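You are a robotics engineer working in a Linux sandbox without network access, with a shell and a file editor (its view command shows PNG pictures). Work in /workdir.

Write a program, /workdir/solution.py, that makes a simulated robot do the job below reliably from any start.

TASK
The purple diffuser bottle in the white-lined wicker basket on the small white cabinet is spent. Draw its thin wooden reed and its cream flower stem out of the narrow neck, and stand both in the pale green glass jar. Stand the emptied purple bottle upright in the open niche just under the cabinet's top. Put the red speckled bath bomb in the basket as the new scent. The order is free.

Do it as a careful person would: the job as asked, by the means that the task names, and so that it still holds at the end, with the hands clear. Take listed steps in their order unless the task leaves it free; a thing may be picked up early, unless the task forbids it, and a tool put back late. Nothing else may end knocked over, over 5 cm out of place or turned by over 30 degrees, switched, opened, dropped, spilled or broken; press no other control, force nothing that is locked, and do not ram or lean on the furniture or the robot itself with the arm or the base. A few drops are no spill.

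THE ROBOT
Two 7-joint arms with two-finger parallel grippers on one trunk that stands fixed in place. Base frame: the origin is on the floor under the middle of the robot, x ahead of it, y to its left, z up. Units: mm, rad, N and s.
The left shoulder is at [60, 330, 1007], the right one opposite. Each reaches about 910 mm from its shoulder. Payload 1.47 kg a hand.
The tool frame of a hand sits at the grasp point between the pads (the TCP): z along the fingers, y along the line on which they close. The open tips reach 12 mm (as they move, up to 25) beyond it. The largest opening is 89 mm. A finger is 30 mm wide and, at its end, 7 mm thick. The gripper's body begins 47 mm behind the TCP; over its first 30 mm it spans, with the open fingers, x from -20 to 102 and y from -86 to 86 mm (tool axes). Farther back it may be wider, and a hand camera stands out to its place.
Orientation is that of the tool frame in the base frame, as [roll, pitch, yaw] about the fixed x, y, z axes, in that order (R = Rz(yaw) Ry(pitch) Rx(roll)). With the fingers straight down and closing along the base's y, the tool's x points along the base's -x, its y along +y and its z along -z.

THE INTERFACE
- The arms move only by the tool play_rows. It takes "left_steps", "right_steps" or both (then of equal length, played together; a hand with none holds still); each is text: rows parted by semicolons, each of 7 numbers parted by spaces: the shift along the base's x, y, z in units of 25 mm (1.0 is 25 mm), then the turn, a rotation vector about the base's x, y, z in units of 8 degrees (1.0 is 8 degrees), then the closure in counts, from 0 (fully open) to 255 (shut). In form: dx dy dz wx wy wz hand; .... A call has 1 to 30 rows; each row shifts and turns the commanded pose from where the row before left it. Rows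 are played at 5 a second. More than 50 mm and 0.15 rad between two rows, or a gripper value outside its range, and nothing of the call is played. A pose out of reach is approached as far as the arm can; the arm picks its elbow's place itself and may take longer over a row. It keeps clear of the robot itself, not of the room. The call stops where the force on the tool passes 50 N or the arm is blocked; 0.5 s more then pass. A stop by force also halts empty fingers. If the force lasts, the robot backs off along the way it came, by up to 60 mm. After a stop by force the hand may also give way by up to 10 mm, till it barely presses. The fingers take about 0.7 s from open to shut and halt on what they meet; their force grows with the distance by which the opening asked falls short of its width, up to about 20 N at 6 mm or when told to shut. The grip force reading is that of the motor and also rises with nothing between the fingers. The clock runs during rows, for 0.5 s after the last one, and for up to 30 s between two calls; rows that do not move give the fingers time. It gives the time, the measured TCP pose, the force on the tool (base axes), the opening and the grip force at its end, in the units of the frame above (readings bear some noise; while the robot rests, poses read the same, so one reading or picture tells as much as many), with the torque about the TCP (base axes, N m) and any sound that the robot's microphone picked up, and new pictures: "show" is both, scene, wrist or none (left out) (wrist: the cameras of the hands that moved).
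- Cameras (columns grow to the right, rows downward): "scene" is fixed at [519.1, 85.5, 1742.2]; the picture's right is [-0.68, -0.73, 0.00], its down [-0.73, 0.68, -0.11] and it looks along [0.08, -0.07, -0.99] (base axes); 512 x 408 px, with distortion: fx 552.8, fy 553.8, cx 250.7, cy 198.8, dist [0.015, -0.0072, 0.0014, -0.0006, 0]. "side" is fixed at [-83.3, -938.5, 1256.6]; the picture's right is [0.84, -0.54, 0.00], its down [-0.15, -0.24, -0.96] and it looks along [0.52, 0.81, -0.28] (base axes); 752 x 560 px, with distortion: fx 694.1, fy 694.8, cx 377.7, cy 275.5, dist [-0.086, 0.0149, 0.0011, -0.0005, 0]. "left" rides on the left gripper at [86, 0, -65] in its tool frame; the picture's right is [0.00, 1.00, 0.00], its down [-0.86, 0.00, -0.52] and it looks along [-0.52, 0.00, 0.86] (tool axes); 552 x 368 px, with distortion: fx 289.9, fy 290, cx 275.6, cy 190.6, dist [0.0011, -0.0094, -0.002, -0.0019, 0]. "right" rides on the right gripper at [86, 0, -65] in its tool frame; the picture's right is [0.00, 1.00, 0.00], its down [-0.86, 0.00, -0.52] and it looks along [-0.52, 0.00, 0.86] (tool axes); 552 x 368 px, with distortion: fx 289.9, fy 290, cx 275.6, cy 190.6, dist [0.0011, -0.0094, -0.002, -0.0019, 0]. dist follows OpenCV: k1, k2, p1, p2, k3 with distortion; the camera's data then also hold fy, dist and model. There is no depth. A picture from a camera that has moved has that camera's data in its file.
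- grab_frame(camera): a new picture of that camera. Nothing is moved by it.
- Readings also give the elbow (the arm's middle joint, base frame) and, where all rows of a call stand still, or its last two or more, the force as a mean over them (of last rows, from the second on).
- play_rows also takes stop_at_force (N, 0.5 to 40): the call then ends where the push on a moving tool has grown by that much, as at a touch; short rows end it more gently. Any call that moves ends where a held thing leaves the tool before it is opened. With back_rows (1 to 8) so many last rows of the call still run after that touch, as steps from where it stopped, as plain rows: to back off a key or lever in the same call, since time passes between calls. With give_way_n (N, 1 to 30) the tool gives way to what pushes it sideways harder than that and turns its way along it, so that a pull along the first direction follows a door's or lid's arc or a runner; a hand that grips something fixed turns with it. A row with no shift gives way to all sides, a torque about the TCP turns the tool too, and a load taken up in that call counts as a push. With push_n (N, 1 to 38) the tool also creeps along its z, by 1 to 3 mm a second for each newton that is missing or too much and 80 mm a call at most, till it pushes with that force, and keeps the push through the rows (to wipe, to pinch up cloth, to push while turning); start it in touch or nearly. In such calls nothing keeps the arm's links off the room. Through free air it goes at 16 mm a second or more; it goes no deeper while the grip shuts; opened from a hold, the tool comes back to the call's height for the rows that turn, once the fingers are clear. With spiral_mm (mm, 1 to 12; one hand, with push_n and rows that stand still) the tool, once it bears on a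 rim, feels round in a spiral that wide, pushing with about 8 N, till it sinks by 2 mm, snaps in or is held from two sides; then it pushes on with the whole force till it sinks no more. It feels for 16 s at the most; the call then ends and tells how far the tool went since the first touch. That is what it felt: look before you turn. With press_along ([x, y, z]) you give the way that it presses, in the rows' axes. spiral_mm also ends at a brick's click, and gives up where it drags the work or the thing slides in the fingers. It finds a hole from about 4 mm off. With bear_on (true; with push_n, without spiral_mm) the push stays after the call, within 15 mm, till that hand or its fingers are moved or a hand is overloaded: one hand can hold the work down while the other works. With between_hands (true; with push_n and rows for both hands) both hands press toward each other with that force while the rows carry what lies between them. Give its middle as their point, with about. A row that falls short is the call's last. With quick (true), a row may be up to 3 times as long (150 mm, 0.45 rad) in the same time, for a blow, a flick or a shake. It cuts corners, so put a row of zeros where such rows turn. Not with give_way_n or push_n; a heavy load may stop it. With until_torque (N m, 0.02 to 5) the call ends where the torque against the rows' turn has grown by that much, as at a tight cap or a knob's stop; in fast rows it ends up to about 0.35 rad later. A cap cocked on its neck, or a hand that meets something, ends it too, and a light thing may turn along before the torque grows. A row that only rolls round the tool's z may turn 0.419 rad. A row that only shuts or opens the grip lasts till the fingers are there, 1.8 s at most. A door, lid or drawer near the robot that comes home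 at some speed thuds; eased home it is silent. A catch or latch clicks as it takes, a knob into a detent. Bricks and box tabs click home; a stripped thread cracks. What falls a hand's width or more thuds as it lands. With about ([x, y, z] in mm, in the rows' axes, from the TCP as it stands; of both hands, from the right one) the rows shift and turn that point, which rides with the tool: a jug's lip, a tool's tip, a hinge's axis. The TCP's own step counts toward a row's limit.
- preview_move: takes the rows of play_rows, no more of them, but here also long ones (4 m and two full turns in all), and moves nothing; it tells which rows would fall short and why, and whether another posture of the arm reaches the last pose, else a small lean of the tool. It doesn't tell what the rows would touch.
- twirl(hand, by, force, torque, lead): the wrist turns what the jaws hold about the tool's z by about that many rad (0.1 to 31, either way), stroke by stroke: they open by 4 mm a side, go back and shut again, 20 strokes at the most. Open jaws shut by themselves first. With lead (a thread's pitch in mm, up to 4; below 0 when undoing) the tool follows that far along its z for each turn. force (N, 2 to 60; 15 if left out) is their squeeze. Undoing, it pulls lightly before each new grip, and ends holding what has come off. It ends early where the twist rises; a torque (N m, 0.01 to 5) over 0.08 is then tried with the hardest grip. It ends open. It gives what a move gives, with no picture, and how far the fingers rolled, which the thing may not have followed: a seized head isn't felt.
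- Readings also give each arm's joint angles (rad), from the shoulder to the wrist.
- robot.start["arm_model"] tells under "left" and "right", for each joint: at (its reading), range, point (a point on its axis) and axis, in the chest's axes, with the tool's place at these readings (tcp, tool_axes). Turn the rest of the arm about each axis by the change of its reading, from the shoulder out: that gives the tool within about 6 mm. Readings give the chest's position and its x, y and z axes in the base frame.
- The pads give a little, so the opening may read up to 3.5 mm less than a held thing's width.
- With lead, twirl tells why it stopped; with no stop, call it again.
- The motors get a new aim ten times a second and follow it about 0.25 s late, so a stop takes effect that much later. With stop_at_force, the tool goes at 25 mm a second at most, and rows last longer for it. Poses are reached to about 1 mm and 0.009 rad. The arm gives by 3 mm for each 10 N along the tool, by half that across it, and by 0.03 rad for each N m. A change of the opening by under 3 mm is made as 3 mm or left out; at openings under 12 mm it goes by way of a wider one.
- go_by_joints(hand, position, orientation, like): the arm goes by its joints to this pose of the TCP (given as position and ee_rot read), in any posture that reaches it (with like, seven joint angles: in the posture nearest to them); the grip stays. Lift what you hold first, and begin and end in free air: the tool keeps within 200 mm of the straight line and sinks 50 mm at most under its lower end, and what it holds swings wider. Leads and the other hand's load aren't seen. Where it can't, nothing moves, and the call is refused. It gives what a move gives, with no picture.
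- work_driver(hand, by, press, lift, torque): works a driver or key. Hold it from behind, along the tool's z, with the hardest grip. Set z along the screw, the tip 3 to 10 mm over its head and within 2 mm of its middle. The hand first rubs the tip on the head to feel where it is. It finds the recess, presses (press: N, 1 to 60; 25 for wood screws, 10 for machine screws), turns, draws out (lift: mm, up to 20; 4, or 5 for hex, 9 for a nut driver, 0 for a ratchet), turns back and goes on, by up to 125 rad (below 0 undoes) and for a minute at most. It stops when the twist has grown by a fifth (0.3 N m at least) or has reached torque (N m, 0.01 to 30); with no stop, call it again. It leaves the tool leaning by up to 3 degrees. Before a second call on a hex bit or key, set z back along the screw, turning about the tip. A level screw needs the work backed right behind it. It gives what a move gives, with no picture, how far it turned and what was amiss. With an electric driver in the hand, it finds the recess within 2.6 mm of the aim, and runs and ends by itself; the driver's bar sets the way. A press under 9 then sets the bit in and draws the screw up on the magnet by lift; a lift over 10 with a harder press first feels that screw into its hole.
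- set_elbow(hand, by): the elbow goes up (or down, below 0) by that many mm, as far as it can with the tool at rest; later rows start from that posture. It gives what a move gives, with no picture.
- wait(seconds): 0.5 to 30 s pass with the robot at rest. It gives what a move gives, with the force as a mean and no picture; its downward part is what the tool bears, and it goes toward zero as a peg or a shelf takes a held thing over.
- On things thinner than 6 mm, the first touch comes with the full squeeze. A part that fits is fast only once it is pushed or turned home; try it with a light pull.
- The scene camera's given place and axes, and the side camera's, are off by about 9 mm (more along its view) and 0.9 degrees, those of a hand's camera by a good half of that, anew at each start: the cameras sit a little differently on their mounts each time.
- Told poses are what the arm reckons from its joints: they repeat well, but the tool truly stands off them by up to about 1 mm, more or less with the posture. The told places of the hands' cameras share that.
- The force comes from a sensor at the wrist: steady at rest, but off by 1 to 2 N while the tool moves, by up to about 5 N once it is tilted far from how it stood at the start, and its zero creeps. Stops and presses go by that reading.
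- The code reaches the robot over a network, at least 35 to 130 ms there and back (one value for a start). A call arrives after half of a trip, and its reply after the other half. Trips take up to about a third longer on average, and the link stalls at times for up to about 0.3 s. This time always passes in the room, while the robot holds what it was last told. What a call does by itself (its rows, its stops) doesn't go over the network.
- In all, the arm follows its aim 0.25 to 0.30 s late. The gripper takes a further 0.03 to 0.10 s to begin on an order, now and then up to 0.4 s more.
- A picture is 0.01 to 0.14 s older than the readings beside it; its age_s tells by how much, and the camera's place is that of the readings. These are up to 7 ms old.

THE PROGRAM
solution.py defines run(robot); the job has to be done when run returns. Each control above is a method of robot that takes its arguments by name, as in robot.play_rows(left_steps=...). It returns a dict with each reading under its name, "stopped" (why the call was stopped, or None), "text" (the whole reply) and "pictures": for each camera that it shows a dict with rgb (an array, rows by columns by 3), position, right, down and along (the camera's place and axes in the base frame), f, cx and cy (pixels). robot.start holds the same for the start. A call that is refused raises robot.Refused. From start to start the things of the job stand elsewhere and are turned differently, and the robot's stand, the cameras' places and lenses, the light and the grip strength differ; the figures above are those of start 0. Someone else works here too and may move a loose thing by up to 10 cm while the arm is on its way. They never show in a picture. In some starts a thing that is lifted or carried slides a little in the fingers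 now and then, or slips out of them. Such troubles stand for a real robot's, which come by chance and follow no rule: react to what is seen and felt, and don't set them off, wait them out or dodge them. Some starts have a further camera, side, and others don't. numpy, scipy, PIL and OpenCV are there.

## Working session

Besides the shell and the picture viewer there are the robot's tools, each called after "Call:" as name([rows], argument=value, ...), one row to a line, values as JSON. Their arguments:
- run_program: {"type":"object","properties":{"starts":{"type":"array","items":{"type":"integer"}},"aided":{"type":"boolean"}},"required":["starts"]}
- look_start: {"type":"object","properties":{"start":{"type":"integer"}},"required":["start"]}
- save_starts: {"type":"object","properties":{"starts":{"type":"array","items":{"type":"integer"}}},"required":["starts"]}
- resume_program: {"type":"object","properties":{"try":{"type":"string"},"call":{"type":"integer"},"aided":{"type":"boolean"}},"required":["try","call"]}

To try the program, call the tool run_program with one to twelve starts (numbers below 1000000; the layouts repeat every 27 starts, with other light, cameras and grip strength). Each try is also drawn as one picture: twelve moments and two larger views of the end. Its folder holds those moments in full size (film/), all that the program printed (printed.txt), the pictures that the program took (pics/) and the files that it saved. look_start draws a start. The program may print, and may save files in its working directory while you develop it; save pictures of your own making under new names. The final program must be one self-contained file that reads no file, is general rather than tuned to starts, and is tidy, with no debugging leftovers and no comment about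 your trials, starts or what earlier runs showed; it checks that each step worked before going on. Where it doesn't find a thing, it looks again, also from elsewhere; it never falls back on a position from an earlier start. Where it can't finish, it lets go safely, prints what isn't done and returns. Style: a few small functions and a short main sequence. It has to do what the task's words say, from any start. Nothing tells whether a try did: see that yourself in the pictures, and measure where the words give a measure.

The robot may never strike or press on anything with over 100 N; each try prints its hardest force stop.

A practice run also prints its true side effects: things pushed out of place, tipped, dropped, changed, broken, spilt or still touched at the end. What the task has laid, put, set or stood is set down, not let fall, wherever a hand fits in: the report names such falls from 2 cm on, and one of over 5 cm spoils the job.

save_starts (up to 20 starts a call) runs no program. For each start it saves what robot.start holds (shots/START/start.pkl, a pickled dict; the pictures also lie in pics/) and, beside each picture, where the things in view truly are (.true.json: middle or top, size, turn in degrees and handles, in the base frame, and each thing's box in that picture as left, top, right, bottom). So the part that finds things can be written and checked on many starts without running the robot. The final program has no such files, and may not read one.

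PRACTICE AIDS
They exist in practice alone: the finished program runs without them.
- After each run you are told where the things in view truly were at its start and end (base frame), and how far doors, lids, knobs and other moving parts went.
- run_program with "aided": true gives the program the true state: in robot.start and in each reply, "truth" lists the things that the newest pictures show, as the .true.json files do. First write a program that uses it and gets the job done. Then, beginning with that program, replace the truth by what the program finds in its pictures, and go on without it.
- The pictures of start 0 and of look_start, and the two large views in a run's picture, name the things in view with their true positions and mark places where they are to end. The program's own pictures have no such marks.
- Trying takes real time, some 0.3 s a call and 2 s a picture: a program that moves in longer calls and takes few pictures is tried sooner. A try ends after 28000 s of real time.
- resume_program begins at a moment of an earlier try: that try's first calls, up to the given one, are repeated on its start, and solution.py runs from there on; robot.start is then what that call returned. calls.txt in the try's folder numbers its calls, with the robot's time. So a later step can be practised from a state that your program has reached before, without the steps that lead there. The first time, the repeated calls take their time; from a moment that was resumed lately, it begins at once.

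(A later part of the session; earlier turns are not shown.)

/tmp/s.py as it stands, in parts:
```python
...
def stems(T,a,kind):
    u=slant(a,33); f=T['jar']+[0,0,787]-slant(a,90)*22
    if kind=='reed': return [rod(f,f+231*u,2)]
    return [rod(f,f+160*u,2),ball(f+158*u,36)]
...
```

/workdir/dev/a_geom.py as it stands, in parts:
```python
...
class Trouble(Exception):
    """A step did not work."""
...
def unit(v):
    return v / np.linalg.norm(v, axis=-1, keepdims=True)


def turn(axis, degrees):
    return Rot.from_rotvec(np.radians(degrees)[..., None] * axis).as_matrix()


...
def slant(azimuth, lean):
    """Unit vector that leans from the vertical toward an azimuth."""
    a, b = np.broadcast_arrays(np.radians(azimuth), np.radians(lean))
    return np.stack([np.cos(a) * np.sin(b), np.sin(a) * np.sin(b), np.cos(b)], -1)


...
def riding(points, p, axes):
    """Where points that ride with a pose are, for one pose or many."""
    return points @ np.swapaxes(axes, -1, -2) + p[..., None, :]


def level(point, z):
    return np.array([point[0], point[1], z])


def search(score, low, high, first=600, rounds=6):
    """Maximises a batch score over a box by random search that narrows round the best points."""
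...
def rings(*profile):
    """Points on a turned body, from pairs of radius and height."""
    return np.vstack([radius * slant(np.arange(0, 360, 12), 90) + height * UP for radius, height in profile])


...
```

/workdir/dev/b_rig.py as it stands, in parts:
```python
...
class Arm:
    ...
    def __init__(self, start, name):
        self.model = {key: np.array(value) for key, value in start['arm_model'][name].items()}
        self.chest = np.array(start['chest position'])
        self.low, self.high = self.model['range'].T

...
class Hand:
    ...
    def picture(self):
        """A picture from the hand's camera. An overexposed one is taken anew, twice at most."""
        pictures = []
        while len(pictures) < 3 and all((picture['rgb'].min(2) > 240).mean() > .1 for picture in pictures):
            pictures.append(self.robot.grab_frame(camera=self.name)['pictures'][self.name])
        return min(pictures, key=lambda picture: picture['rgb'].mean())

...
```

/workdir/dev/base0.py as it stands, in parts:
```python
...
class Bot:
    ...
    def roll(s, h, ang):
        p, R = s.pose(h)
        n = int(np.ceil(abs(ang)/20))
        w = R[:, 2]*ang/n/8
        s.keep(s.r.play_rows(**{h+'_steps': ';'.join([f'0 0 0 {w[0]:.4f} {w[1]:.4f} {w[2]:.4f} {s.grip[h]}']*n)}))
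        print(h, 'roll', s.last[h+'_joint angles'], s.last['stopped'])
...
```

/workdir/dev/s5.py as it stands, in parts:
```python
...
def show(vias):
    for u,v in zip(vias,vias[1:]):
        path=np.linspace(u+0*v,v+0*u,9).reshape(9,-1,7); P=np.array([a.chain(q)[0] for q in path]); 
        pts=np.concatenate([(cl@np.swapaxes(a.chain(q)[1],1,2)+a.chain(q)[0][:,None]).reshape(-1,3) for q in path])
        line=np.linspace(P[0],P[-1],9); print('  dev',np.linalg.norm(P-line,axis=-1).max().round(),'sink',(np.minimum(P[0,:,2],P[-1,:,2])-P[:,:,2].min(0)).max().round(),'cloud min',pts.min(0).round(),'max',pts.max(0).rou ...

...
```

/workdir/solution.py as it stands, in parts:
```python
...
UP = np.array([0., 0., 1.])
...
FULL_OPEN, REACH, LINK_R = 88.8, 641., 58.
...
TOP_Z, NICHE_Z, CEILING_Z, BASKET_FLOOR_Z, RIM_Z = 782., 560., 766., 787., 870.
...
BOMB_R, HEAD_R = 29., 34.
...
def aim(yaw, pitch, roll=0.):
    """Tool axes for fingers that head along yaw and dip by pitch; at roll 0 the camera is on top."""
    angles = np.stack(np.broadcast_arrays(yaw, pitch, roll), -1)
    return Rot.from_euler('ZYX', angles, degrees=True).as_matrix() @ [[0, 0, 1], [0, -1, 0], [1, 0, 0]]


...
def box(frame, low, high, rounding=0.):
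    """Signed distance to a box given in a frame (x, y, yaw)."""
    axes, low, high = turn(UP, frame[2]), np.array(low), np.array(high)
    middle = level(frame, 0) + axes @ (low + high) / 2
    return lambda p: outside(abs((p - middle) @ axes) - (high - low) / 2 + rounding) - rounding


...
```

```bash
cd /workdir; cat > dev/c_see.py <<'EOF'


# ---------------------------------------------------------------- pictures

def blur(image, sigma):
    return cv2.GaussianBlur(image, (0, 0), sigma)


def ramp(values, low, high):
    return np.clip((values - low) / (high - low), 0, 1)


def thin(image, low, high):
    """A map of the narrow lines that stand out above their surroundings."""
    ridges = cv2.morphologyEx(blur(image, .8), cv2.MORPH_TOPHAT, cv2.getStructuringElement(cv2.MORPH_ELLIPSE, (13, 13)))
    return blur(ramp(ridges, low, high), 1.5)


def colour_cast(rgb):
    """The tint of the picture's white and grey parts."""
    pixels = rgb[::3, ::3].reshape(-1, 3)
    pixels = pixels[(pixels.min(1) > 80) & (pixels.max(1) < 235)]
    tints, cast = pixels / pixels.mean(1, keepdims=True), np.array([.98, 1, 1.02])
    for radius in (.12, .07, .05):
        alike = np.linalg.norm(tints - cast, axis=1) < radius
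        cast = np.median(tints[alike], 0) if alike.any() else cast
    return cast.astype(np.float32)


class View:
    """A picture of a hand's camera, as maps of the colours sought."""

    def __init__(self, picture, correction):
        self.axes = np.column_stack([picture['right'], picture['down'], picture['along']])
        self.place = picture['position'] + self.axes @ correction
        self.lens = np.array([[picture['f'], 0, picture['cx']], [0, picture.get('fy', picture['f']), picture['cy']], [0, 0, 1]])
        grid = cv2.initUndistortRectifyMap(self.lens, np.array(picture.get('dist', np.zeros(5))), None, self.lens,
                                           picture['rgb'].shape[1::-1], cv2.CV_32FC1)
        rgb = blur(cv2.remap(picture['rgb'].astype(np.float32), *grid, cv2.INTER_LINEAR, borderMode=cv2.BORDER_REPLICATE), .6)
        cast = colour_cast(rgb)
        self.rgb = np.minimum(rgb / cast, 255 / cast.max())
        grey = self.rgb.mean(2)
        r, g, b = np.moveaxis(self.rgb / (grey[..., None] + 25), 2, 0)
        lit = ramp(grey / np.percentile(grey, 80), .3, .42)
        self.light, self.blue = np.log(grey + 25), np.log(self.rgb[..., 2] + 25)
        self.cyan, self.yellow = (g + b) / 2 - r, np.minimum(r, g + .05) - b
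        self.straw = thin(self.yellow, .02, .07)
        self.colour = {'bomb': blur(ramp(r - g - abs(g - b), .03, .12), 1),
                       'bottle': ramp(np.minimum(b - g, 3 * (r - g) + .05), .06, .16),
                       'jar': ramp(blur(np.minimum(g - r + .015, g - b), 1), .02, .05) * lit}

    def project(self, points):
        q = (points - self.place) @ self.axes @ self.lens.T
        return q[..., :2] / np.maximum(q[..., 2:], 1)

    def sample(self, image, pixels):
        return cv2.remap(image, pixels.astype(np.float32), None, cv2.INTER_LINEAR, borderMode=cv2.BORDER_REPLICATE)

    def inside(self, pixels):
        return ((pixels > 2) & (pixels < np.array(self.light.shape[::-1]) - 3)).all(-1)

    def across(self, image, starts, ends, side, count):
        """An image's values left of, on and right of many sets of lines, and whether those lie in the picture."""
        a, b = self.project(starts), self.project(ends)
        normal = unit(b - a + 1e-6)[..., None, ::-1] * [side, -side]
        pixels = np.linspace(a, b, 2 * count + 1, axis=-2)[..., 1::2, :]
        values = [self.sample(image, (pixels + k * normal).reshape(len(a), -1, 2)) for k in (1, 0, -1)]
        return (*values, self.inside(pixels).reshape(len(a), -1))

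    def erase(self, points):
        """Takes what lies within some points out of the map of stems."""
        hull = cv2.convexHull(self.project(points).round().astype(np.int32))
        cv2.polylines(cv2.fillConvexPoly(self.straw, hull, 0), [hull], True, 0, 9)

    # Each of the following fits is told for many guesses at once, and is about 1 at best.

    def body_fit(self, name, p, axes):
        """How well a body's colour fills its outline and ends there."""
        image, ways = self.colour[name], slant(np.arange(0, 360, 10), 90)[:, :2]
        pixels = self.project(riding(BODY[name], p, axes)).astype(np.float32)
        edge = np.take_along_axis(pixels, (ways.astype(np.float32) @ pixels.swapaxes(1, 2)).argmax(2)[..., None], 1)
        middle = edge.mean(1, keepdims=True)
        step = sum(self.sample(image, edge - d * ways) - self.sample(image, edge + d * ways) for d in (1, 2.5, 4)) / 3
        filling = sum(self.sample(image, middle + t * (edge - middle)) for t in (.4, .75)) / 2
        return ((.6 * step + .4 * filling) * self.inside(edge)).mean(1)

    def edge_fit(self, image, edges, p, axes, contrast, sides=(1.5, 3, 6)):
        """How clearly an image is higher on the left of some edges than on their right."""
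        starts, ends = riding(edges[:, 0], p, axes), riding(edges[:, 1], p, axes)
        samples = [self.across(image, starts, ends, side, 12) for side in sides]
        return np.mean([(np.tanh((left - right) / contrast) * seen).mean(1) for left, _, right, seen in samples], 0)

    def line_fit(self, p, axes, start, end):
        """How clearly a stretch of a stem shows. A stem seen end on counts for little."""
        line = riding(np.outer([start, end], UP), p, axes)
        left, on, right, seen = self.across(self.straw, line[:, :1], line[:, 1:], 7, 30)
        breadth = np.linalg.norm(np.cross(axes[..., 2], unit(line[:, 0] - self.place)), axis=1)
        return (np.maximum(on - np.maximum(left, right), 0) * seen).mean(1) * ramp(breadth, .1, .45)

    def petal_fit(self, p, axes):
        """How clearly the sixteen petals of the flower show."""
        angles = np.arange(64) * 360 / 64
        ring = riding(HEAD_MIDDLE + 27 * slant(0, angles), p, axes)
        wave = self.sample(self.blue, self.project(ring)) * np.exp(16j * np.radians(angles))
        return np.tanh((abs(wave.reshape(-1, 4, 16).mean(2)).mean(1) + wave.mean(1).real) / .1)


# ---------------------------------------------------------------- finding things

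def floor_poses(x):
    """Poses on the floor, from rows of x, y and yaw."""
    return x * [1, 1, 0], turn(UP, x[..., 2])


def camera_correction(shots):
    """How far a hand's camera sits off its told place, in its own axes, from the open fingers in (picture, pose) pairs."""
    views, y = [(View(picture, np.zeros(3)), pose) for picture, pose in shots], FULL_OPEN / 2
    edges = np.array([[[15, y + 7, 1], [15, y + 7, 9]], [[15, y + 6, 12], [15, y + 1, 12]],
                      [[11, y, 12], [-11, y, 12]], [[-15, y, 8], [-15, y, -16]]])
    edges = np.vstack([edges, edges[:, ::-1] * [1, -1, 1]])

    def score(x):
        return -sum(view.edge_fit(view.light, edges, p - x @ view.axes.T, axes, .6, (1, 2, 4, 8)) for view, (p, axes) in views)
    return search(score, [-14, -14, -24], [14, 14, 24], 3000, 9)[0]


def find_body(name, views, middle, within):
    """Where an upright body stands, within some distances of a place, and how well it fits there."""
    def score(x):
        return np.mean([view.body_fit(name, x, UPRIGHT) for view in views], 0)
    return search(score, middle - np.array(within), middle + np.array(within), int(200 + within[0] * within[1] / 30), 7)


def find_cabinet(views, middle):
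    """The cabinet's x, y and yaw, from the edges of its top, its left side and the slit under its niche."""
    edges = np.array([[[102, -180, 782], [102, -20, 782]], [[-100, -194, 779], [100, -194, 779]],
                      [[-105, 170, 782], [-105, -170, 782]], [[-105, 187, 760], [-105, 187, 570]],
                      [[-103, -150, 560], [-103, 120, 560]], [[-97, 120, 560], [-97, -150, 560]]])

    def score(x):
        return np.mean([view.edge_fit(view.light, edges, *floor_poses(x), .15) for view in views], 0)
    return search(score, middle - [90, 150, 15], middle + [90, 150, 15], 5000, 8)


def basket_sides(half_x, half_y, z):
    corners = np.array([[half_x, -half_y, z], [half_x, half_y, z], [-half_x, half_y, z], [-half_x, -half_y, z]])
    following = np.roll(corners, -1, 0)
    return np.stack([.88 * corners + .12 * following, .12 * corners + .88 * following], 1)


def find_basket(views, middle, within):
    """The basket's x, y and yaw, from its white rim and the band of wicker below."""
    def fit(view, poses):
        eye = (view.place - level(middle, 0)) @ turn(UP, middle[2])
        facing = np.array([eye[0] > 110, eye[1] > 125, eye[0] < -110, eye[1] < -125])
        rim = np.where(facing[:, None, None], basket_sides(80, 95, 869)[:, ::-1], basket_sides(87, 102, 869))
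        wicker = np.vstack([basket_sides(83, 98, 829)[facing, ::-1], basket_sides(77, 91, 784)[facing]])
        band = view.edge_fit(view.yellow, wicker, *poses, .12) * facing.sum() / 3 if facing.any() else 0
        return view.edge_fit(view.light, rim, *poses, .1) + band

    def score(x):
        return np.mean([fit(view, floor_poses(x)) for view in views], 0)
    return search(score, middle - within, middle + within, int(400 + within[0] * within[1] / 2), 8)


def find_tin(views, basket):
    """The pose of the tin that stands on edge in the basket, from the rings of dots on its lid."""
    circle, weights = slant(np.arange(0, 360, 15), 90), {3: -1, 16: .7, 24: -.7, 35: .8, 39: .8, 48: -.6}
    inside = box(basket, [-78, -93, 0], [78, 93, 1000])

    def poses(x):
        return x * [1, 1, 0] + 829 * UP, aim(x[..., 2], 0)

    def fit(view, p, axes):
        facing = (unit(p - view.place) * axes[..., 2]).sum(1) > .25
        return facing * sum(weight * view.sample(view.cyan, view.project(riding(radius * circle, p, axes))).mean(1)
                            for radius, weight in weights.items())

    def score(x):
        excess = np.maximum(inside(riding(rings((42, 0), (42, 28))[::5], *poses(x))).max(1), 0)
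        return np.max([fit(view, *poses(x)) for view in views], 0) - .01 * excess
    x, best = search(score, [basket[0] - 70, basket[1] - 85, -30], [basket[0] + 70, basket[1] + 85, 130], 10000, 8)
    return poses(x), best


def find_stem(name, views, vessel, base):
    """The pose of a stem that leans in the bottle or in the jar, and how well it fits."""
    floor, mouth, mouth_r, floor_r, least, most = {'bottle': (6, 106, 9.5, 19, 0, 19), 'jar': (4, 74, 27, 26, 24, 39)}[vessel]

    def poses(x):
        azimuth, lean, slack, aside, spin = x.T
        axes = turn(slant(azimuth + 90, 90), lean) @ turn(UP, spin)
        rest = base + mouth * UP + (mouth_r - slack[..., None]) * slant(azimuth + aside, 90)
        return rest - (mouth - floor) / axes[..., 2:, 2] * axes[..., 2], axes

    def fit(view, pose):
        if name == 'reed':
            shaft, tip = view.line_fit(*pose, 110, 196), view.line_fit(*pose, 196, 228)
            return .3 * shaft + .7 * np.sqrt(shaft * tip)
        if vessel == 'jar':
            return .25 * view.petal_fit(*pose) + .75 * view.line_fit(*pose, 35, 122)
        return .75 * view.petal_fit(*pose) + .25 * view.line_fit(*pose, 90, 150)

    def score(x):
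        pose = poses(x)
        excess = np.maximum(np.hypot(*(pose[0] - base)[:, :2].T) - floor_r, 0)
        return np.mean([fit(view, pose) for view in views], 0) - .03 * excess
    x = search(score, [-180, least, 0, -60, -180], [180, most, 7, 60, 180], 4000 if name == 'reed' else 15000)[0]
    within = np.array([180 / (1 + x[1]), 3, 3, 20, 180])
    x, best = max((search(score, x - k * within, x + k * within, 3000, 8) for k in (1, .15)), key=lambda found: found[1])
    return poses(x), best


def find_held(hand, views, before=None):
    """Corrects where a thing sits in the fingers, between which it can shift and turn. A stem is told from what lies
    behind it by a view from before it came."""
    name, (p, axes) = hand.thing, hand.pose
    if before:
        views[0].straw = np.maximum(thin(views[0].yellow - before.yellow, .025, .07), thin(views[0].light - before.light, .06, .16))

    def holds(x):
        spin = turn(np.array([0, 1, 0]), x[..., 1])
        return spin @ hand.hold[0] + x * [1, 0, 1], spin @ hand.hold[1]

    def fit(view, pose):
        if name == 'reed':
            ends = [view.line_fit(*pose, *a) - view.line_fit(*pose, *b) for a, b in (((0, 20), (-22, -2)), ((215, 231), (233, 253)))]
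            return .6 * view.line_fit(*pose, 0, 170) + .2 * sum(ends)
        if name == 'flower':
            end = view.line_fit(*pose, 0, 20) - view.line_fit(*pose, -22, -2)
            return .55 * view.line_fit(*pose, 0, 122) + .2 * end + .25 * view.petal_fit(*pose)
        return view.body_fit(name, *pose)

    def score(x):
        place, frame = holds(x)
        pose = p + place @ axes.T, axes @ frame
        return np.mean([fit(view, pose) for view in views], 0) - .001 * np.hypot(x[:, 0], x[:, 2]) - .001 * abs(x[:, 1])
    x, best = search(score, [-25, -25, -25], [25, 25, 25], 3000, 9)
    if best < .25:
        raise Trouble(f'the {name} is not to be seen in the {hand.name} hand')
    hand.hold = holds(x)


class World:
    """What has been found: the cabinet and the basket, the poses of the things, and in or on what each of them is."""

    def __init__(self):
        self.cabinet = self.basket = None
        self.poses, self.places = {}, dict.fromkeys(['tin', 'jar', *GOAL])

    def __getitem__(self, name):
        if not self.places[name]:
            raise Trouble(f'the {name} was not found')
        return self.poses[name][0]

    def note(self, name, place, pose):
        self.places[name], self.poses[name] = place, pose

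    def locate_body(self, name, views):
        """Seeks a body on the cabinet's top and in the basket."""
        rise = BOMB_R if name == 'bomb' else 0
        middle, within = ([700, 0, 0], [260, 350, 0]) if self.cabinet is None else (self.cabinet, [110, 200, 0])
        p, _ = find_body(name, views, level(middle, TOP_Z + rise + 2), within)
        in_basket = name == 'bottle' if self.basket is None else box(self.basket, [-80, -95, 0], [80, 95, 1000])(p) < 0
        p, fit = find_body(name, views, level(p, (BASKET_FLOOR_Z if in_basket else TOP_Z) + rise), [12, 12, 0])
        self.note(name, None if fit < .25 else 'basket' if in_basket else 'top', (p, UPRIGHT))

    def locate_stem(self, name, views):
        """Seeks a stem in the bottle, and then in the jar."""
        if self.places['bottle'] in ('basket', 'top') and self.places[name] != 'jar':
            pose, fit = find_stem(name, views, 'bottle', self['bottle'])
            if fit > {'reed': .15, 'flower': .35}[name]:
                return self.note(name, 'bottle', pose)
        for view in views:
            view.erase(riding(basket_sides(95, 110, 835)[:, 0], *floor_poses(self.basket)))
        pose, fit = find_stem(name, views, 'jar', self['jar'])
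        self.note(name, 'jar' if fit > .2 else None, pose)

    def locate_basket(self, views):
        """Seeks the basket, first where it was, and the tin in it."""
        basket, fit = (None, 0) if self.basket is None else find_basket(views, self.basket, np.array([12, 12, 8]))
        if fit < .5:
            basket, fit = find_basket(views, level(self['bottle'], 0) if self.basket is None else self.basket, np.array([100, 100, 25]))
        if fit < .5:
            raise Trouble('the basket was not found')
        self.basket = basket
        pose, fit = find_tin(views, basket)
        if fit > .12:
            self.note('tin', 'basket', pose)

    def locate_all(self, views):
        for name in ('jar', 'bomb', 'bottle'):
            if self.places[name] != 'niche':
                self.locate_body(name, views)
        if self.cabinet is None:
            cabinet, fit = find_cabinet(views, level(self['jar'] + self['bomb'] + 2 * self['bottle'], 0) / 4)
            if fit < .25:
                raise Trouble('the cabinet was not found')
            self.cabinet = cabinet
        self.locate_basket(views)
        self.locate_stem('reed', views)
        if self.places['reed'] == 'jar':
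            for view in views:
                view.erase(riding(BODY['reed'][4:], *self.poses['reed']))
        self.locate_stem('flower', views)
EOF
```

```text
(no output)
```

```bash
cd /workdir; ls -la . dev runs 2>/dev/null | head -80; cat dev/a_geom.py
```

```text
.:
total 68
drwxr-xr-x  8 agent agent  4096 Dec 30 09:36 .
drwxr-xr-x 22 root  root   4096 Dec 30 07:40 ..
drwxr-xr-x  2 agent agent  4096 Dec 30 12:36 dev
drwxr-xr-x  2 agent agent  4096 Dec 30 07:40 pics
drwxr-xr-x 14 agent agent  4096 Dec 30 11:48 runs
drwxr-xr-x 29 agent agent  4096 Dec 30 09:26 shots
-rw-r--r--  1 agent agent 33104 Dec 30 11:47 solution.py
drwxr-xr-x  3 agent agent  4096 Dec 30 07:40 start0
drwxr-xr-x  2 agent agent  4096 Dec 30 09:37 v

dev:
total 148
drwxr-xr-x 2 agent agent  4096 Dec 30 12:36 .
drwxr-xr-x 8 agent agent  4096 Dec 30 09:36 ..
-rw-r--r-- 1 agent agent  8043 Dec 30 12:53 a_geom.py
-rw-r--r-- 1 agent agent 12145 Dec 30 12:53 b_rig.py
-rw-r--r-- 1 agent agent  2534 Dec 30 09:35 base0.py
-rw-r--r-- 1 agent agent 15940 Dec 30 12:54 c_see.py
-rw-r--r-- 1 agent agent 13268 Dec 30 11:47 d_aided.py
-rw-r--r-- 1 agent agent   557 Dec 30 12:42 data.py
-rw-r--r-- 1 agent agent  1262 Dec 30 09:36 e1.py
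-rw-r--r-- 1 agent agent  1261 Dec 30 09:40 e2.py
-rw-r--r-- 1 agent agent   857 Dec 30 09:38 geo.py
-rw-r--r-- 1 agent agent   869 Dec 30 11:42 lay.py
-rw-r--r-- 1 agent agent  2904 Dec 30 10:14 model.py
-rw-r--r-- 1 agent agent   968 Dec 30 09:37 mont.py
-rw-r--r-- 1 agent agent 10274 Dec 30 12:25 old_b_rig.py
-rw-r--r-- 1 agent agent  1891 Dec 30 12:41 pe.py
-rw-r--r-- 1 agent agent   986 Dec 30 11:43 s1.py
-rw-r--r-- 1 agent agent   810 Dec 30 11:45 s2.py
-rw-r--r-- 1 agent agent  2830 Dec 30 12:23 s3.py
-rw-r--r-- 1 agent agent  2057 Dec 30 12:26 s4.py
-rw-r--r-- 1 agent agent  1369 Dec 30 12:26 s5.py
-rw-r--r-- 1 agent agent   511 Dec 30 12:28 s6.py
-rw-r--r-- 1 agent agent  1169 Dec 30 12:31 s7.py
-rw-r--r-- 1 agent agent  1222 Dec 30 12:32 s8.py
-rw-r--r-- 1 agent agent  2947 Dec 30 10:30 z_debug.py

runs:
total 56
drwxr-xr-x 14 agent agent 4096 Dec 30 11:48 .
drwxr-xr-x  8 agent agent 4096 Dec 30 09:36 ..
drwxr-xr-x  4 agent agent 4096 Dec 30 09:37 003_start0
drwxr-xr-x  4 agent agent 4096 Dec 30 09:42 004_start23
drwxr-xr-x  4 agent agent 4096 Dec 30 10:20 005_start0
drwxr-xr-x  4 agent agent 4096 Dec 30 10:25 006_start0
drwxr-xr-x  4 agent agent 4096 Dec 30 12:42 007_start15
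drwxr-xr-x  4 agent agent 4096 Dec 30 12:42 007_start23
drwxr-xr-x  4 agent agent 4096 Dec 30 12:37 008_start1
drwxr-xr-x  4 agent agent 4096 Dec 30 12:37 008_start15
drwxr-xr-x  4 agent agent 4096 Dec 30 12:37 008_start2
drwxr-xr-x  4 agent agent 4096 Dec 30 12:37 008_start23
drwxr-xr-x  4 agent agent 4096 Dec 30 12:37 008_start4
drwxr-xr-x  4 agent agent 4096 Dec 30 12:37 008_start5
"""Moves the reed and the flower to the jar, the bottle to the niche and the bath bomb to the basket."""
import cv2
import numpy as np
from scipy.spatial import cKDTree
from scipy.spatial.transform import Rotation as Rot

UP, UPRIGHT = np.array([0., 0., 1.]), np.eye(3)

# The robot. Postures are joint angles, and serve for both arms.
SHOULDER = {'left': np.array([60., 330., 1007.]), 'right': np.array([60., -330., 1007.])}
FULL_OPEN, REACH, LINK_R = 88.8, 641., 58.
UNFOLDING = np.array([[.2, 0, 0, 1.5, 0, 1.8, -2.4], [-1.6, .1, 1.8, 1.5, 0, 1.8, -1.4], [-1.7, .8, 2.3, 2, -.7, 1.7, .3]])
WRIST_UP, WRIST_DOWN = np.array([[-1.4, .9, 2.35, 2.35, 1.6, -.9, -1.9], [-1.8, 1.1, 2.25, 2.55, -1.5, .65, .9]])

# Sizes of the furniture and of the things, in mm. A thing's pose is the middle of its foot (of the bomb: its middle)
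# and its axes, with z along it.
TOP_Z, NICHE_Z, CEILING_Z, BASKET_FLOOR_Z, RIM_Z, JAR_RIM_Z = 782., 560., 766., 787., 870., 857.
BOMB_R, HEAD_R, HEAD_MIDDLE = 29., 34., np.array([0., -5., 158.])
STEM_LENGTH = {'reed': 231., 'flower': 158.}
HELD_WIDTH = {'reed': (1.5, 6), 'flower': (4, 14), 'bottle': (22, 48), 'bomb': (52, 63)}
GOAL = {'flower': 'jar', 'reed': 'jar', 'bottle': 'niche', 'bomb': 'basket'}


class Trouble(Exception):
    """A step did not work."""


# ---------------------------------------------------------------- geometry

def unit(v):
    return v / np.linalg.norm(v, axis=-1, keepdims=True)


def turn(axis, degrees):
    return Rot.from_rotvec(np.radians(degrees)[..., None] * axis).as_matrix()


def aim(yaw, pitch, roll=0.):
    """Tool axes for fingers that head along yaw and dip by pitch; at roll 0 the camera is on top."""
    angles = np.stack(np.broadcast_arrays(yaw, pitch, roll), -1)
    return Rot.from_euler('ZYX', angles, degrees=True).as_matrix() @ [[0, 0, 1], [0, -1, 0], [1, 0, 0]]


def slant(azimuth, lean):
    """Unit vector that leans from the vertical toward an azimuth."""
    a, b = np.broadcast_arrays(np.radians(azimuth), np.radians(lean))
    return np.stack([np.cos(a) * np.sin(b), np.sin(a) * np.sin(b), np.cos(b)], -1)


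def bearing(v):
    return np.degrees(np.arctan2(v[1], v[0]))


def tilt_to(along):
    """The least turn that takes the vertical to a direction."""
    return Rot.align_vectors([along], [UP])[0].as_matrix()


def riding(points, p, axes):
    """Where points that ride with a pose are, for one pose or many."""
    return points @ np.swapaxes(axes, -1, -2) + p[..., None, :]


def level(point, z):
    return np.array([point[0], point[1], z])


def search(score, low, high, first=600, rounds=6):
    """Maximises a batch score over a box by random search that narrows round the best points."""
    rng = np.random.default_rng(0)
    low, high = np.array(low, float), np.array(high, float)
    x = rng.uniform(low, high, (first, len(low)))
    s = score(x)
    for i in range(rounds):
        best = np.argsort(-s)[:16]
        near = np.repeat(x[best], 8, 0) + rng.normal(size=(128, len(low))) * (high - low) * .1 * .6 ** i
        near = np.clip(near, low, high)
        x, s = np.vstack([x[best], near]), np.r_[s[best], score(near)]
    return x[s.argmax()], s.max()


# ---------------------------------------------------------------- clearance

def outside(q):
    return np.linalg.norm(np.maximum(q, 0), axis=-1) + np.minimum(q.max(-1), 0)


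def box(frame, low, high, rounding=0.):
    """Signed distance to a box given in a frame (x, y, yaw)."""
    axes, low, high = turn(UP, frame[2]), np.array(low), np.array(high)
    middle = level(frame, 0) + axes @ (low + high) / 2
    return lambda p: outside(abs((p - middle) @ axes) - (high - low) / 2 + rounding) - rounding


def rod(a, b, radius):
    def distance(p):
        d = p - (a + b) / 2
        s = d @ unit(b - a)
        across = np.sqrt(np.maximum((d * d).sum(-1) - s * s, 0))
        return outside(np.stack([abs(s) - np.linalg.norm(b - a) / 2, across - radius], -1))
    return distance


def ball(middle, radius):
    return lambda p: np.linalg.norm(p - middle, axis=-1) - radius


def hollow(outer, inner):
    return lambda p: np.maximum(outer(p), -inner(p))


TRUNK = [box([0, 0, 0], [-110, -450, 690], [110, 450, 745]), rod(0 * UP, 745 * UP, 80.)]


def thing_shapes(name, p, axes):
    if name == 'bomb':
        return [ball(p, BOMB_R + 1)]
    length, radius = {'tin': (28, 43), 'jar': (75, 30), 'bottle': (108, 22), 'reed': (231, 2), 'flower': (158, 2)}[name]
    head = [ball(p + axes @ HEAD_MIDDLE, HEAD_R)] if name == 'flower' else []
    return [rod(p, p + length * axes[:, 2], radius)] + head


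def obstacles(world, *skip):
    """Signed distance functions of the room and of everything found in it, apart from the things named."""
    if world.basket is None:
        return TRUNK
    cabinet, basket = world.cabinet, world.basket
    shapes = {
        'room': [box(cabinet, [105, -2000, 0], [500, 2000, 2500]), box(cabinet, [-230, 470, 500], [200, 1000, 1350]),
                 box(cabinet, [-340, -900, 620], [200, -290, 810], 60), box(cabinet, [-60, -800, 800], [105, -340, 1030])],
        'cabinet': [hollow(box(cabinet, [-105, -194, 0], [105, 194, TOP_Z]),
                           box(cabinet, [-200, -175, NICHE_Z], [98, 175, CEILING_Z])),
                    box(cabinet, [-120, -185, 0], [-100, 185, NICHE_Z])],
        'basket': [hollow(box(basket, [-86, -101, TOP_Z], [86, 101, RIM_Z]),
                          box(basket, [-77, -92, BASKET_FLOOR_Z], [77, 92, 1000]))],
        **{name: thing_shapes(name, *pose) for name, pose in world.poses.items() if world.places[name]}}
    return [distance for name, parts in shapes.items() if name not in skip for distance in parts]


def skin(low, high, step):
    """Points on the faces of a box."""
    grid = np.meshgrid(*[np.linspace(a, b, int(np.ceil((b - a) / step)) + 1) for a, b in zip(low, high)])
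    points = np.stack(grid, -1).reshape(-1, 3)
    return points[((points == low) | (points == high)).any(1)]


def hand_cloud(width):
    """Points on the gripper's outside, in tool axes, at an opening."""
    tip, knuckle_y, knuckle_z = (np.interp(width, [0, 36, 60, 89], v)
                                 for v in ([25, 25, 22, 13], [52, 69, 77, 87], [-42, -50, -57, -72]))
    y = width / 2
    links = [np.linspace([14 * s, y + 16, tip - 42], [7 * s, knuckle_y, knuckle_z], 6) for s in (-1, 1)]
    finger = np.vstack([skin([-15, y + 1, tip - 13], [15, y + 7, tip], 10), skin([-15, y + 1, tip - 44], [15, y + 14, tip - 13], 16), *links])
    body = skin([-26, -50, -165], [26, 50, -47], 15)
    body[:, 0] *= np.interp(body[:, 2], [-150, -47], [1.45, 1])
    camera = np.vstack([skin([72, -15, -100], [108, 15, -65], 18), np.linspace([78, 0, -93], [36, 0, -126], 5)])
    return np.vstack([finger, finger * [1, -1, 1], body, camera,
                      skin([-62, -22, -127], [-35, 22, -85], 16), skin([-36, -36, -300], [36, 36, -190], 36)])


def rings(*profile):
    """Points on a turned body, from pairs of radius and height."""
    return np.vstack([radius * slant(np.arange(0, 360, 12), 90) + height * UP for radius, height in profile])


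BODY = {'jar': rings((27, 4), (29, 74)), 'bottle': rings((17, 3), (21, 56), (17, 99), (17, 107)),
        'bomb': rings(*[(30.5 * np.cos(a), 30.5 * np.sin(a)) for a in np.radians(np.arange(-77, 78, 22))]),
        'reed': np.linspace(0 * UP, 231 * UP, 24),
        'flower': np.vstack([np.linspace(0 * UP, 124 * UP, 13), HEAD_MIDDLE + HEAD_R * slant(0, np.arange(0, 360, 20))])}


def gap(points, shapes):
    return np.min([distance(points).min(-1) for distance in shapes], 0)


def clearance(cloud, p, axes, shapes):
    """Least distance to the shapes from a cloud that rides with the tool, for each of many tool poses."""
    return gap(riding(cloud, p, axes), shapes)


def stretch(hand, p, axes):
    """How far the wrist has to be from the shoulder for each tool pose."""
    w = p - 247 * axes[..., 2] - SHOULDER[hand]
    s = (w * axes[..., 2]).sum(-1)
    return np.hypot(s, np.sqrt(np.maximum((w * w).sum(-1) - s * s, 0)) - 76)
```

```bash
cd /workdir; cat dev/b_rig.py
```

```text
# ---------------------------------------------------------------- arms and hands

def trace(poses, step, angle):
    """The straight lines through some poses, cut into pieces of at most step mm and angle rad."""
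    path = [poses[0]]
    for a, b in zip(poses, poses[1:]):
        twist = Rot.from_matrix(b[1] @ a[1].T).as_rotvec()
        n = max(1, int(np.ceil(max(np.linalg.norm(b[0] - a[0]) / step, np.linalg.norm(twist) / angle))))
        path += [(a[0] + t * (b[0] - a[0]), Rot.from_rotvec(t * twist).as_matrix() @ a[1]) for t in np.arange(1, n + 1) / n]
    return path


def shifted(pose, by):
    return pose[0] + by, pose[1]


def backed(pose, by):
    return pose[0] - by * pose[1][:, 2], pose[1]


def near(a, b, distance, angle):
    return len(trace([a, b], distance, angle)) == 2


class Arm:
    """Kinematics of one arm, for many postures at once."""

    def __init__(self, start, name):
        self.model = {key: np.array(value) for key, value in start['arm_model'][name].items()}
        self.chest = np.array(start['chest position'])
        self.low, self.high = self.model['range'].T

    def chain(self, q):
        """The TCP, the tool's axes, the Jacobian, and points along the middle of the links."""
        m, axes, origin, points, lines = self.model, np.tile(np.eye(3), (len(q), 1, 1)), self.chest, [], []
        for point, line, angle in zip(m['point'], unit(m['axis']), (q - m['at']).T):
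            points.append(axes @ point + origin)
            lines.append(axes @ line)
            axes = axes @ turn(line, np.degrees(angle))
            origin = points[-1] - axes @ point
        p = axes @ m['tcp'] + origin
        jacobian = np.stack([np.c_[np.cross(line, p - point) / 300, line] for point, line in zip(points, lines)], 2)
        bend = points[4] + lines[4] * ((points[3] - points[4]) * lines[4]).sum(1, keepdims=True)
        corners = [*points[1:4], bend, points[5]]
        links = [np.linspace(a, b, n, axis=1)[:, 1:] for a, b, n in zip(corners, corners[1:], (4, 2, 2, 6))]
        return p, axes @ m['tool_axes'].T, jacobian, np.concatenate(links, 1)

    def step(self, q, pose):
        """One step toward a pose with the least joint motion, as the robot takes it, and the distance that was left."""
        p, axes, jacobian, _ = self.chain(q)
        error = np.c_[(pose[0] - p) / 300, Rot.from_matrix(pose[1] @ axes.swapaxes(1, 2)).as_rotvec()]
        move = jacobian.swapaxes(1, 2) @ np.linalg.solve(jacobian @ jacobian.swapaxes(1, 2) + 2e-4 * np.eye(6), error[..., None])
        return np.clip(q + np.clip(move[..., 0], -.4, .4), self.low, self.high), 300 * np.linalg.norm(error, axis=1)

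    def comfort(self, q, shapes):
        """How far postures are from joint limits and obstacles, and how far from singular: 0 at them, 1 well away."""
        _, _, jacobian, links = self.chain(q)
        free = np.minimum(np.minimum(q - self.low, self.high - q).min(1) / .3, (gap(links, shapes) - LINK_R) / 50)
        return free, np.minimum(np.linalg.svd(jacobian, compute_uv=False)[:, -1] / .15, q[:, 1] / .3)

    def follow(self, q, path, shapes):
        """For each posture, the least comfort met up to each pose of a path."""
        worst = [np.ones(len(q))]
        for pose in path:
            q, left = self.step(self.step(q, pose)[0], pose)
            worst.append(np.min([worst[-1], *self.comfort(q, shapes), 2 - left / 4], 0))
        return np.maximum(worst[1:], 0).T

    def elbow_arc(self, q, pose, shapes):
        """The postures that the arm can take while the tool stays put, in order, and the index of the present one."""
        sides = []
        for way in (-1, 1):
            arc, along = [q], way * np.linalg.svd(self.chain(q[None])[2][0])[2][-1]
            least = min(.4, self.comfort(q[None], shapes)[0][0] - .02)
            while len(arc) < 40:
                spare = np.linalg.svd(self.chain(arc[-1][None])[2][0])[2][-1]
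                along = spare * np.sign(spare @ along)
                onward = self.step(arc[-1][None] + .15 * along, pose)[0]
                if self.comfort(onward, shapes)[0][0] < least:
                    break
                arc.append(onward[0])
            sides.append(arc)
        return np.array(sides[0][:0:-1] + sides[1]), len(sides[0]) - 1


class Hand:
    """One arm with its gripper and camera. A pose is a pair of the TCP and the tool's axes."""

    def __init__(self, robot, name):
        self.robot, self.name, self.reading = robot, name, robot.start
        self.arm, self.other = Arm(robot.start, name), None
        self.asked, self.correction = FULL_OPEN, np.zeros(3)
        self.thing, self.hold = None, None

    def read(self, what):
        return np.array(self.reading[f'{self.name}_{what}'])

    @property
    def pose(self):
        return self.read('position'), Rot.from_euler('xyz', self.read('ee_rot')).as_matrix()

    @property
    def width(self):
        return float(self.read('grip_width'))

    def heading(self, point):
        return bearing(point - SHOULDER[self.name])

    def cloud(self):
        """Points on the gripper and on what it holds, in tool axes."""
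        load = [riding(BODY[self.thing], *self.hold)] if self.thing else []
        return np.vstack([hand_cloud(max(self.width, self.asked)), *load])

    def shapes(self):
        """The gripper, its camera and the arm, as obstacles to the other arm."""
        p, axes = self.pose
        links = self.arm.chain(self.read('joint angles')[None])[3][0]
        return [rod(p - 20 * axes[:, 2], p - 290 * axes[:, 2], 60.), ball(p + axes @ [90, 0, -85], 30.),
                lambda x: np.linalg.norm(x[..., None, :] - links, axis=-1).min(-1) - LINK_R]

    def picture(self):
        """A picture from the hand's camera. An overexposed one is taken anew, twice at most."""
        pictures = []
        while len(pictures) < 3 and all((picture['rgb'].min(2) > 240).mean() > .1 for picture in pictures):
            pictures.append(self.robot.grab_frame(camera=self.name)['pictures'][self.name])
        return min(pictures, key=lambda picture: picture['rgb'].mean())

    def look(self):
        return View(self.picture(), self.correction)

    def play(self, path, **options):
        """Plays a path as rows, and tells why it was stopped, if it was."""
        closure = round(255 * (1 - self.asked / FULL_OPEN))
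        steps = [[*(b[0] - a[0]) / 25, *Rot.from_matrix(b[1] @ a[1].T).as_rotvec(degrees=True) / 8]
                 for a, b in zip(path, path[1:])]
        rows = [' '.join(f'{value:.4f}' for value in step) + f' {closure}' for step in steps]
        for i in range(0, len(rows), 30):
            self.reading = self.robot.play_rows(**{self.name + '_steps': ';'.join(rows[i:i + 30])}, **options)
            if self.reading['stopped']:
                break
        self.check_hold()
        return self.reading['stopped']

    def move(self, *poses, step=30., angle=.12):
        """Goes through the poses in straight lines, and has to arrive."""
        stopped = self.play(trace([self.pose, *poses], step, angle))
        if stopped or not near(self.pose, poses[-1], 6, .05):
            raise Trouble(f'the {self.name} hand did not arrive: {stopped or "it fell short"}')

    def feel(self, *poses, force=5.):
        """Creeps through the poses and tells whether it touched something on the way."""
        return bool(self.play(trace([self.pose, *poses], 4, .04), stop_at_force=force))

    def swing(self, posture, pose=None):
        """Goes by the joints to a posture, or to the one nearest to it that has the tool at a pose."""
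        p, axes = pose or [part[0] for part in self.arm.chain(posture[None])[:2]]
        self.reading = self.robot.go_by_joints(hand=self.name, position=p.tolist(), like=posture.tolist(),
                                               orientation=Rot.from_matrix(axes).as_euler('xyz').tolist())
        self.check_hold()
        if self.reading['stopped']:
            raise Trouble(f'the {self.name} arm was stopped: {self.reading["stopped"]}')

    def route(self, goal, shapes):
        """The shortest of some detours that keeps the hand and its load clear and in reach."""
        start, cloud = self.pose, self.cloud()
        wanted = min(25, *(clearance(cloud, *end, shapes) - 2 for end in (start, goal)))
        routes = [[start, goal]]
        for z in (950, 1000, 1050, 1100, 1150, 1200):
            routes.append([start, *[(level(p, max(p[2], z)), axes) for p, axes in (start, goal)], goal])
        for back in (0, 40, 80, 120):
            x = min(start[0][0], goal[0][0]) - back
            routes.append([start, *[(np.r_[x, p[1:]], axes) for p, axes in (start, goal)], goal])

        def cost(route):
            p, axes = map(np.array, zip(*trace(route, 15, .08)))
            lack = max(wanted - clearance(cloud, p, axes, shapes).min(), 0)
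            return len(p) + 20 * (lack + max(stretch(self.name, p, axes).max() - REACH, 0))
        return min(routes, key=cost)

    def prepare(self, path, shapes):
        """Puts the elbow where the arm follows a path best, and tells over how many of its poses it does so."""
        shapes = shapes + self.other.shapes() + TRUNK
        pose, now = self.pose, self.read('joint angles')
        comfort = self.arm.follow(now[None], path, shapes)[0]
        if comfort[-1] < .75:
            arc, at = self.arm.elbow_arc(now, pose, shapes)
            options = self.arm.follow(arc, path, shapes)
            best = np.argmax(options.mean(1) + options[:, -1] + (options > .25).mean(1) - .004 * abs(np.arange(len(arc)) - at))
            for i in np.linspace(at, best, int(np.ceil(abs(best - at) / 5)) + 1)[1:]:
                self.swing(arc[round(i)], pose)
            comfort = options[best]
        return (comfort > .25).sum()

    def travel(self, goal, shapes, then=(), step=30.):
        """Goes to a pose round the obstacles, and ends in a posture that suits the poses to follow."""
        path = trace(self.route(goal, shapes + self.other.shapes()[:2]), step, .12)
        onward = trace([goal, *then], 25, .1)[1:]
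        while True:
            good = self.prepare(path + onward, shapes)
            count = len(path) - 1 if good >= len(path) else int(.6 * good)
            if count:
                self.move(*path[1:count + 1], step=45., angle=.145)
            if good == len(path) + len(onward):
                return
            if not count:
                raise Trouble(f'the {self.name} arm has no posture for its way')
            path = path[count:]

    def rest(self, posture, shapes):
        """Takes up WRIST_UP or WRIST_DOWN, high above the things."""
        present = WRIST_DOWN if self.read('joint angles')[4] < 0 else WRIST_UP
        self.travel([part[0] for part in self.arm.chain(present[None])[:2]], shapes)
        for q in [present] + ([] if posture is present else [(present + posture) / 2, posture]):
            self.swing(q)

    def grip(self, width):
        self.asked = width
        self.play([self.pose] * 2)

    def take(self, name, pose):
        """Shuts the fingers on a thing that is at a pose."""
        self.grip(0)
        p, axes = self.pose
        self.thing, self.hold = name, (axes.T @ (pose[0] - p), axes.T @ pose[1])
        self.check_hold()

    def check_hold(self):
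        if self.thing and not HELD_WIDTH[self.thing][0] < self.width < HELD_WIDTH[self.thing][1]:
            lost, self.thing = self.thing, None
            raise Trouble(f'the {lost} is not in the {self.name} hand')

    def let_go(self, width):
        self.thing = None
        self.grip(width)

    def held(self):
        """The pose of the held thing."""
        p, axes = self.pose
        return p + axes @ self.hold[0], axes @ self.hold[1]

    def carrying(self, place, axes):
        """The pose with these axes that has the held thing at a place."""
        return place - axes @ self.hold[0], axes

    def upright(self, yaw):
        """The axes with which the held thing stands upright and the fingers head along yaw."""
        axes = tilt_to(self.held()[1][:, 2]).T @ self.pose[1]
        return turn(UP, yaw - bearing(axes[:, 2])) @ axes
```

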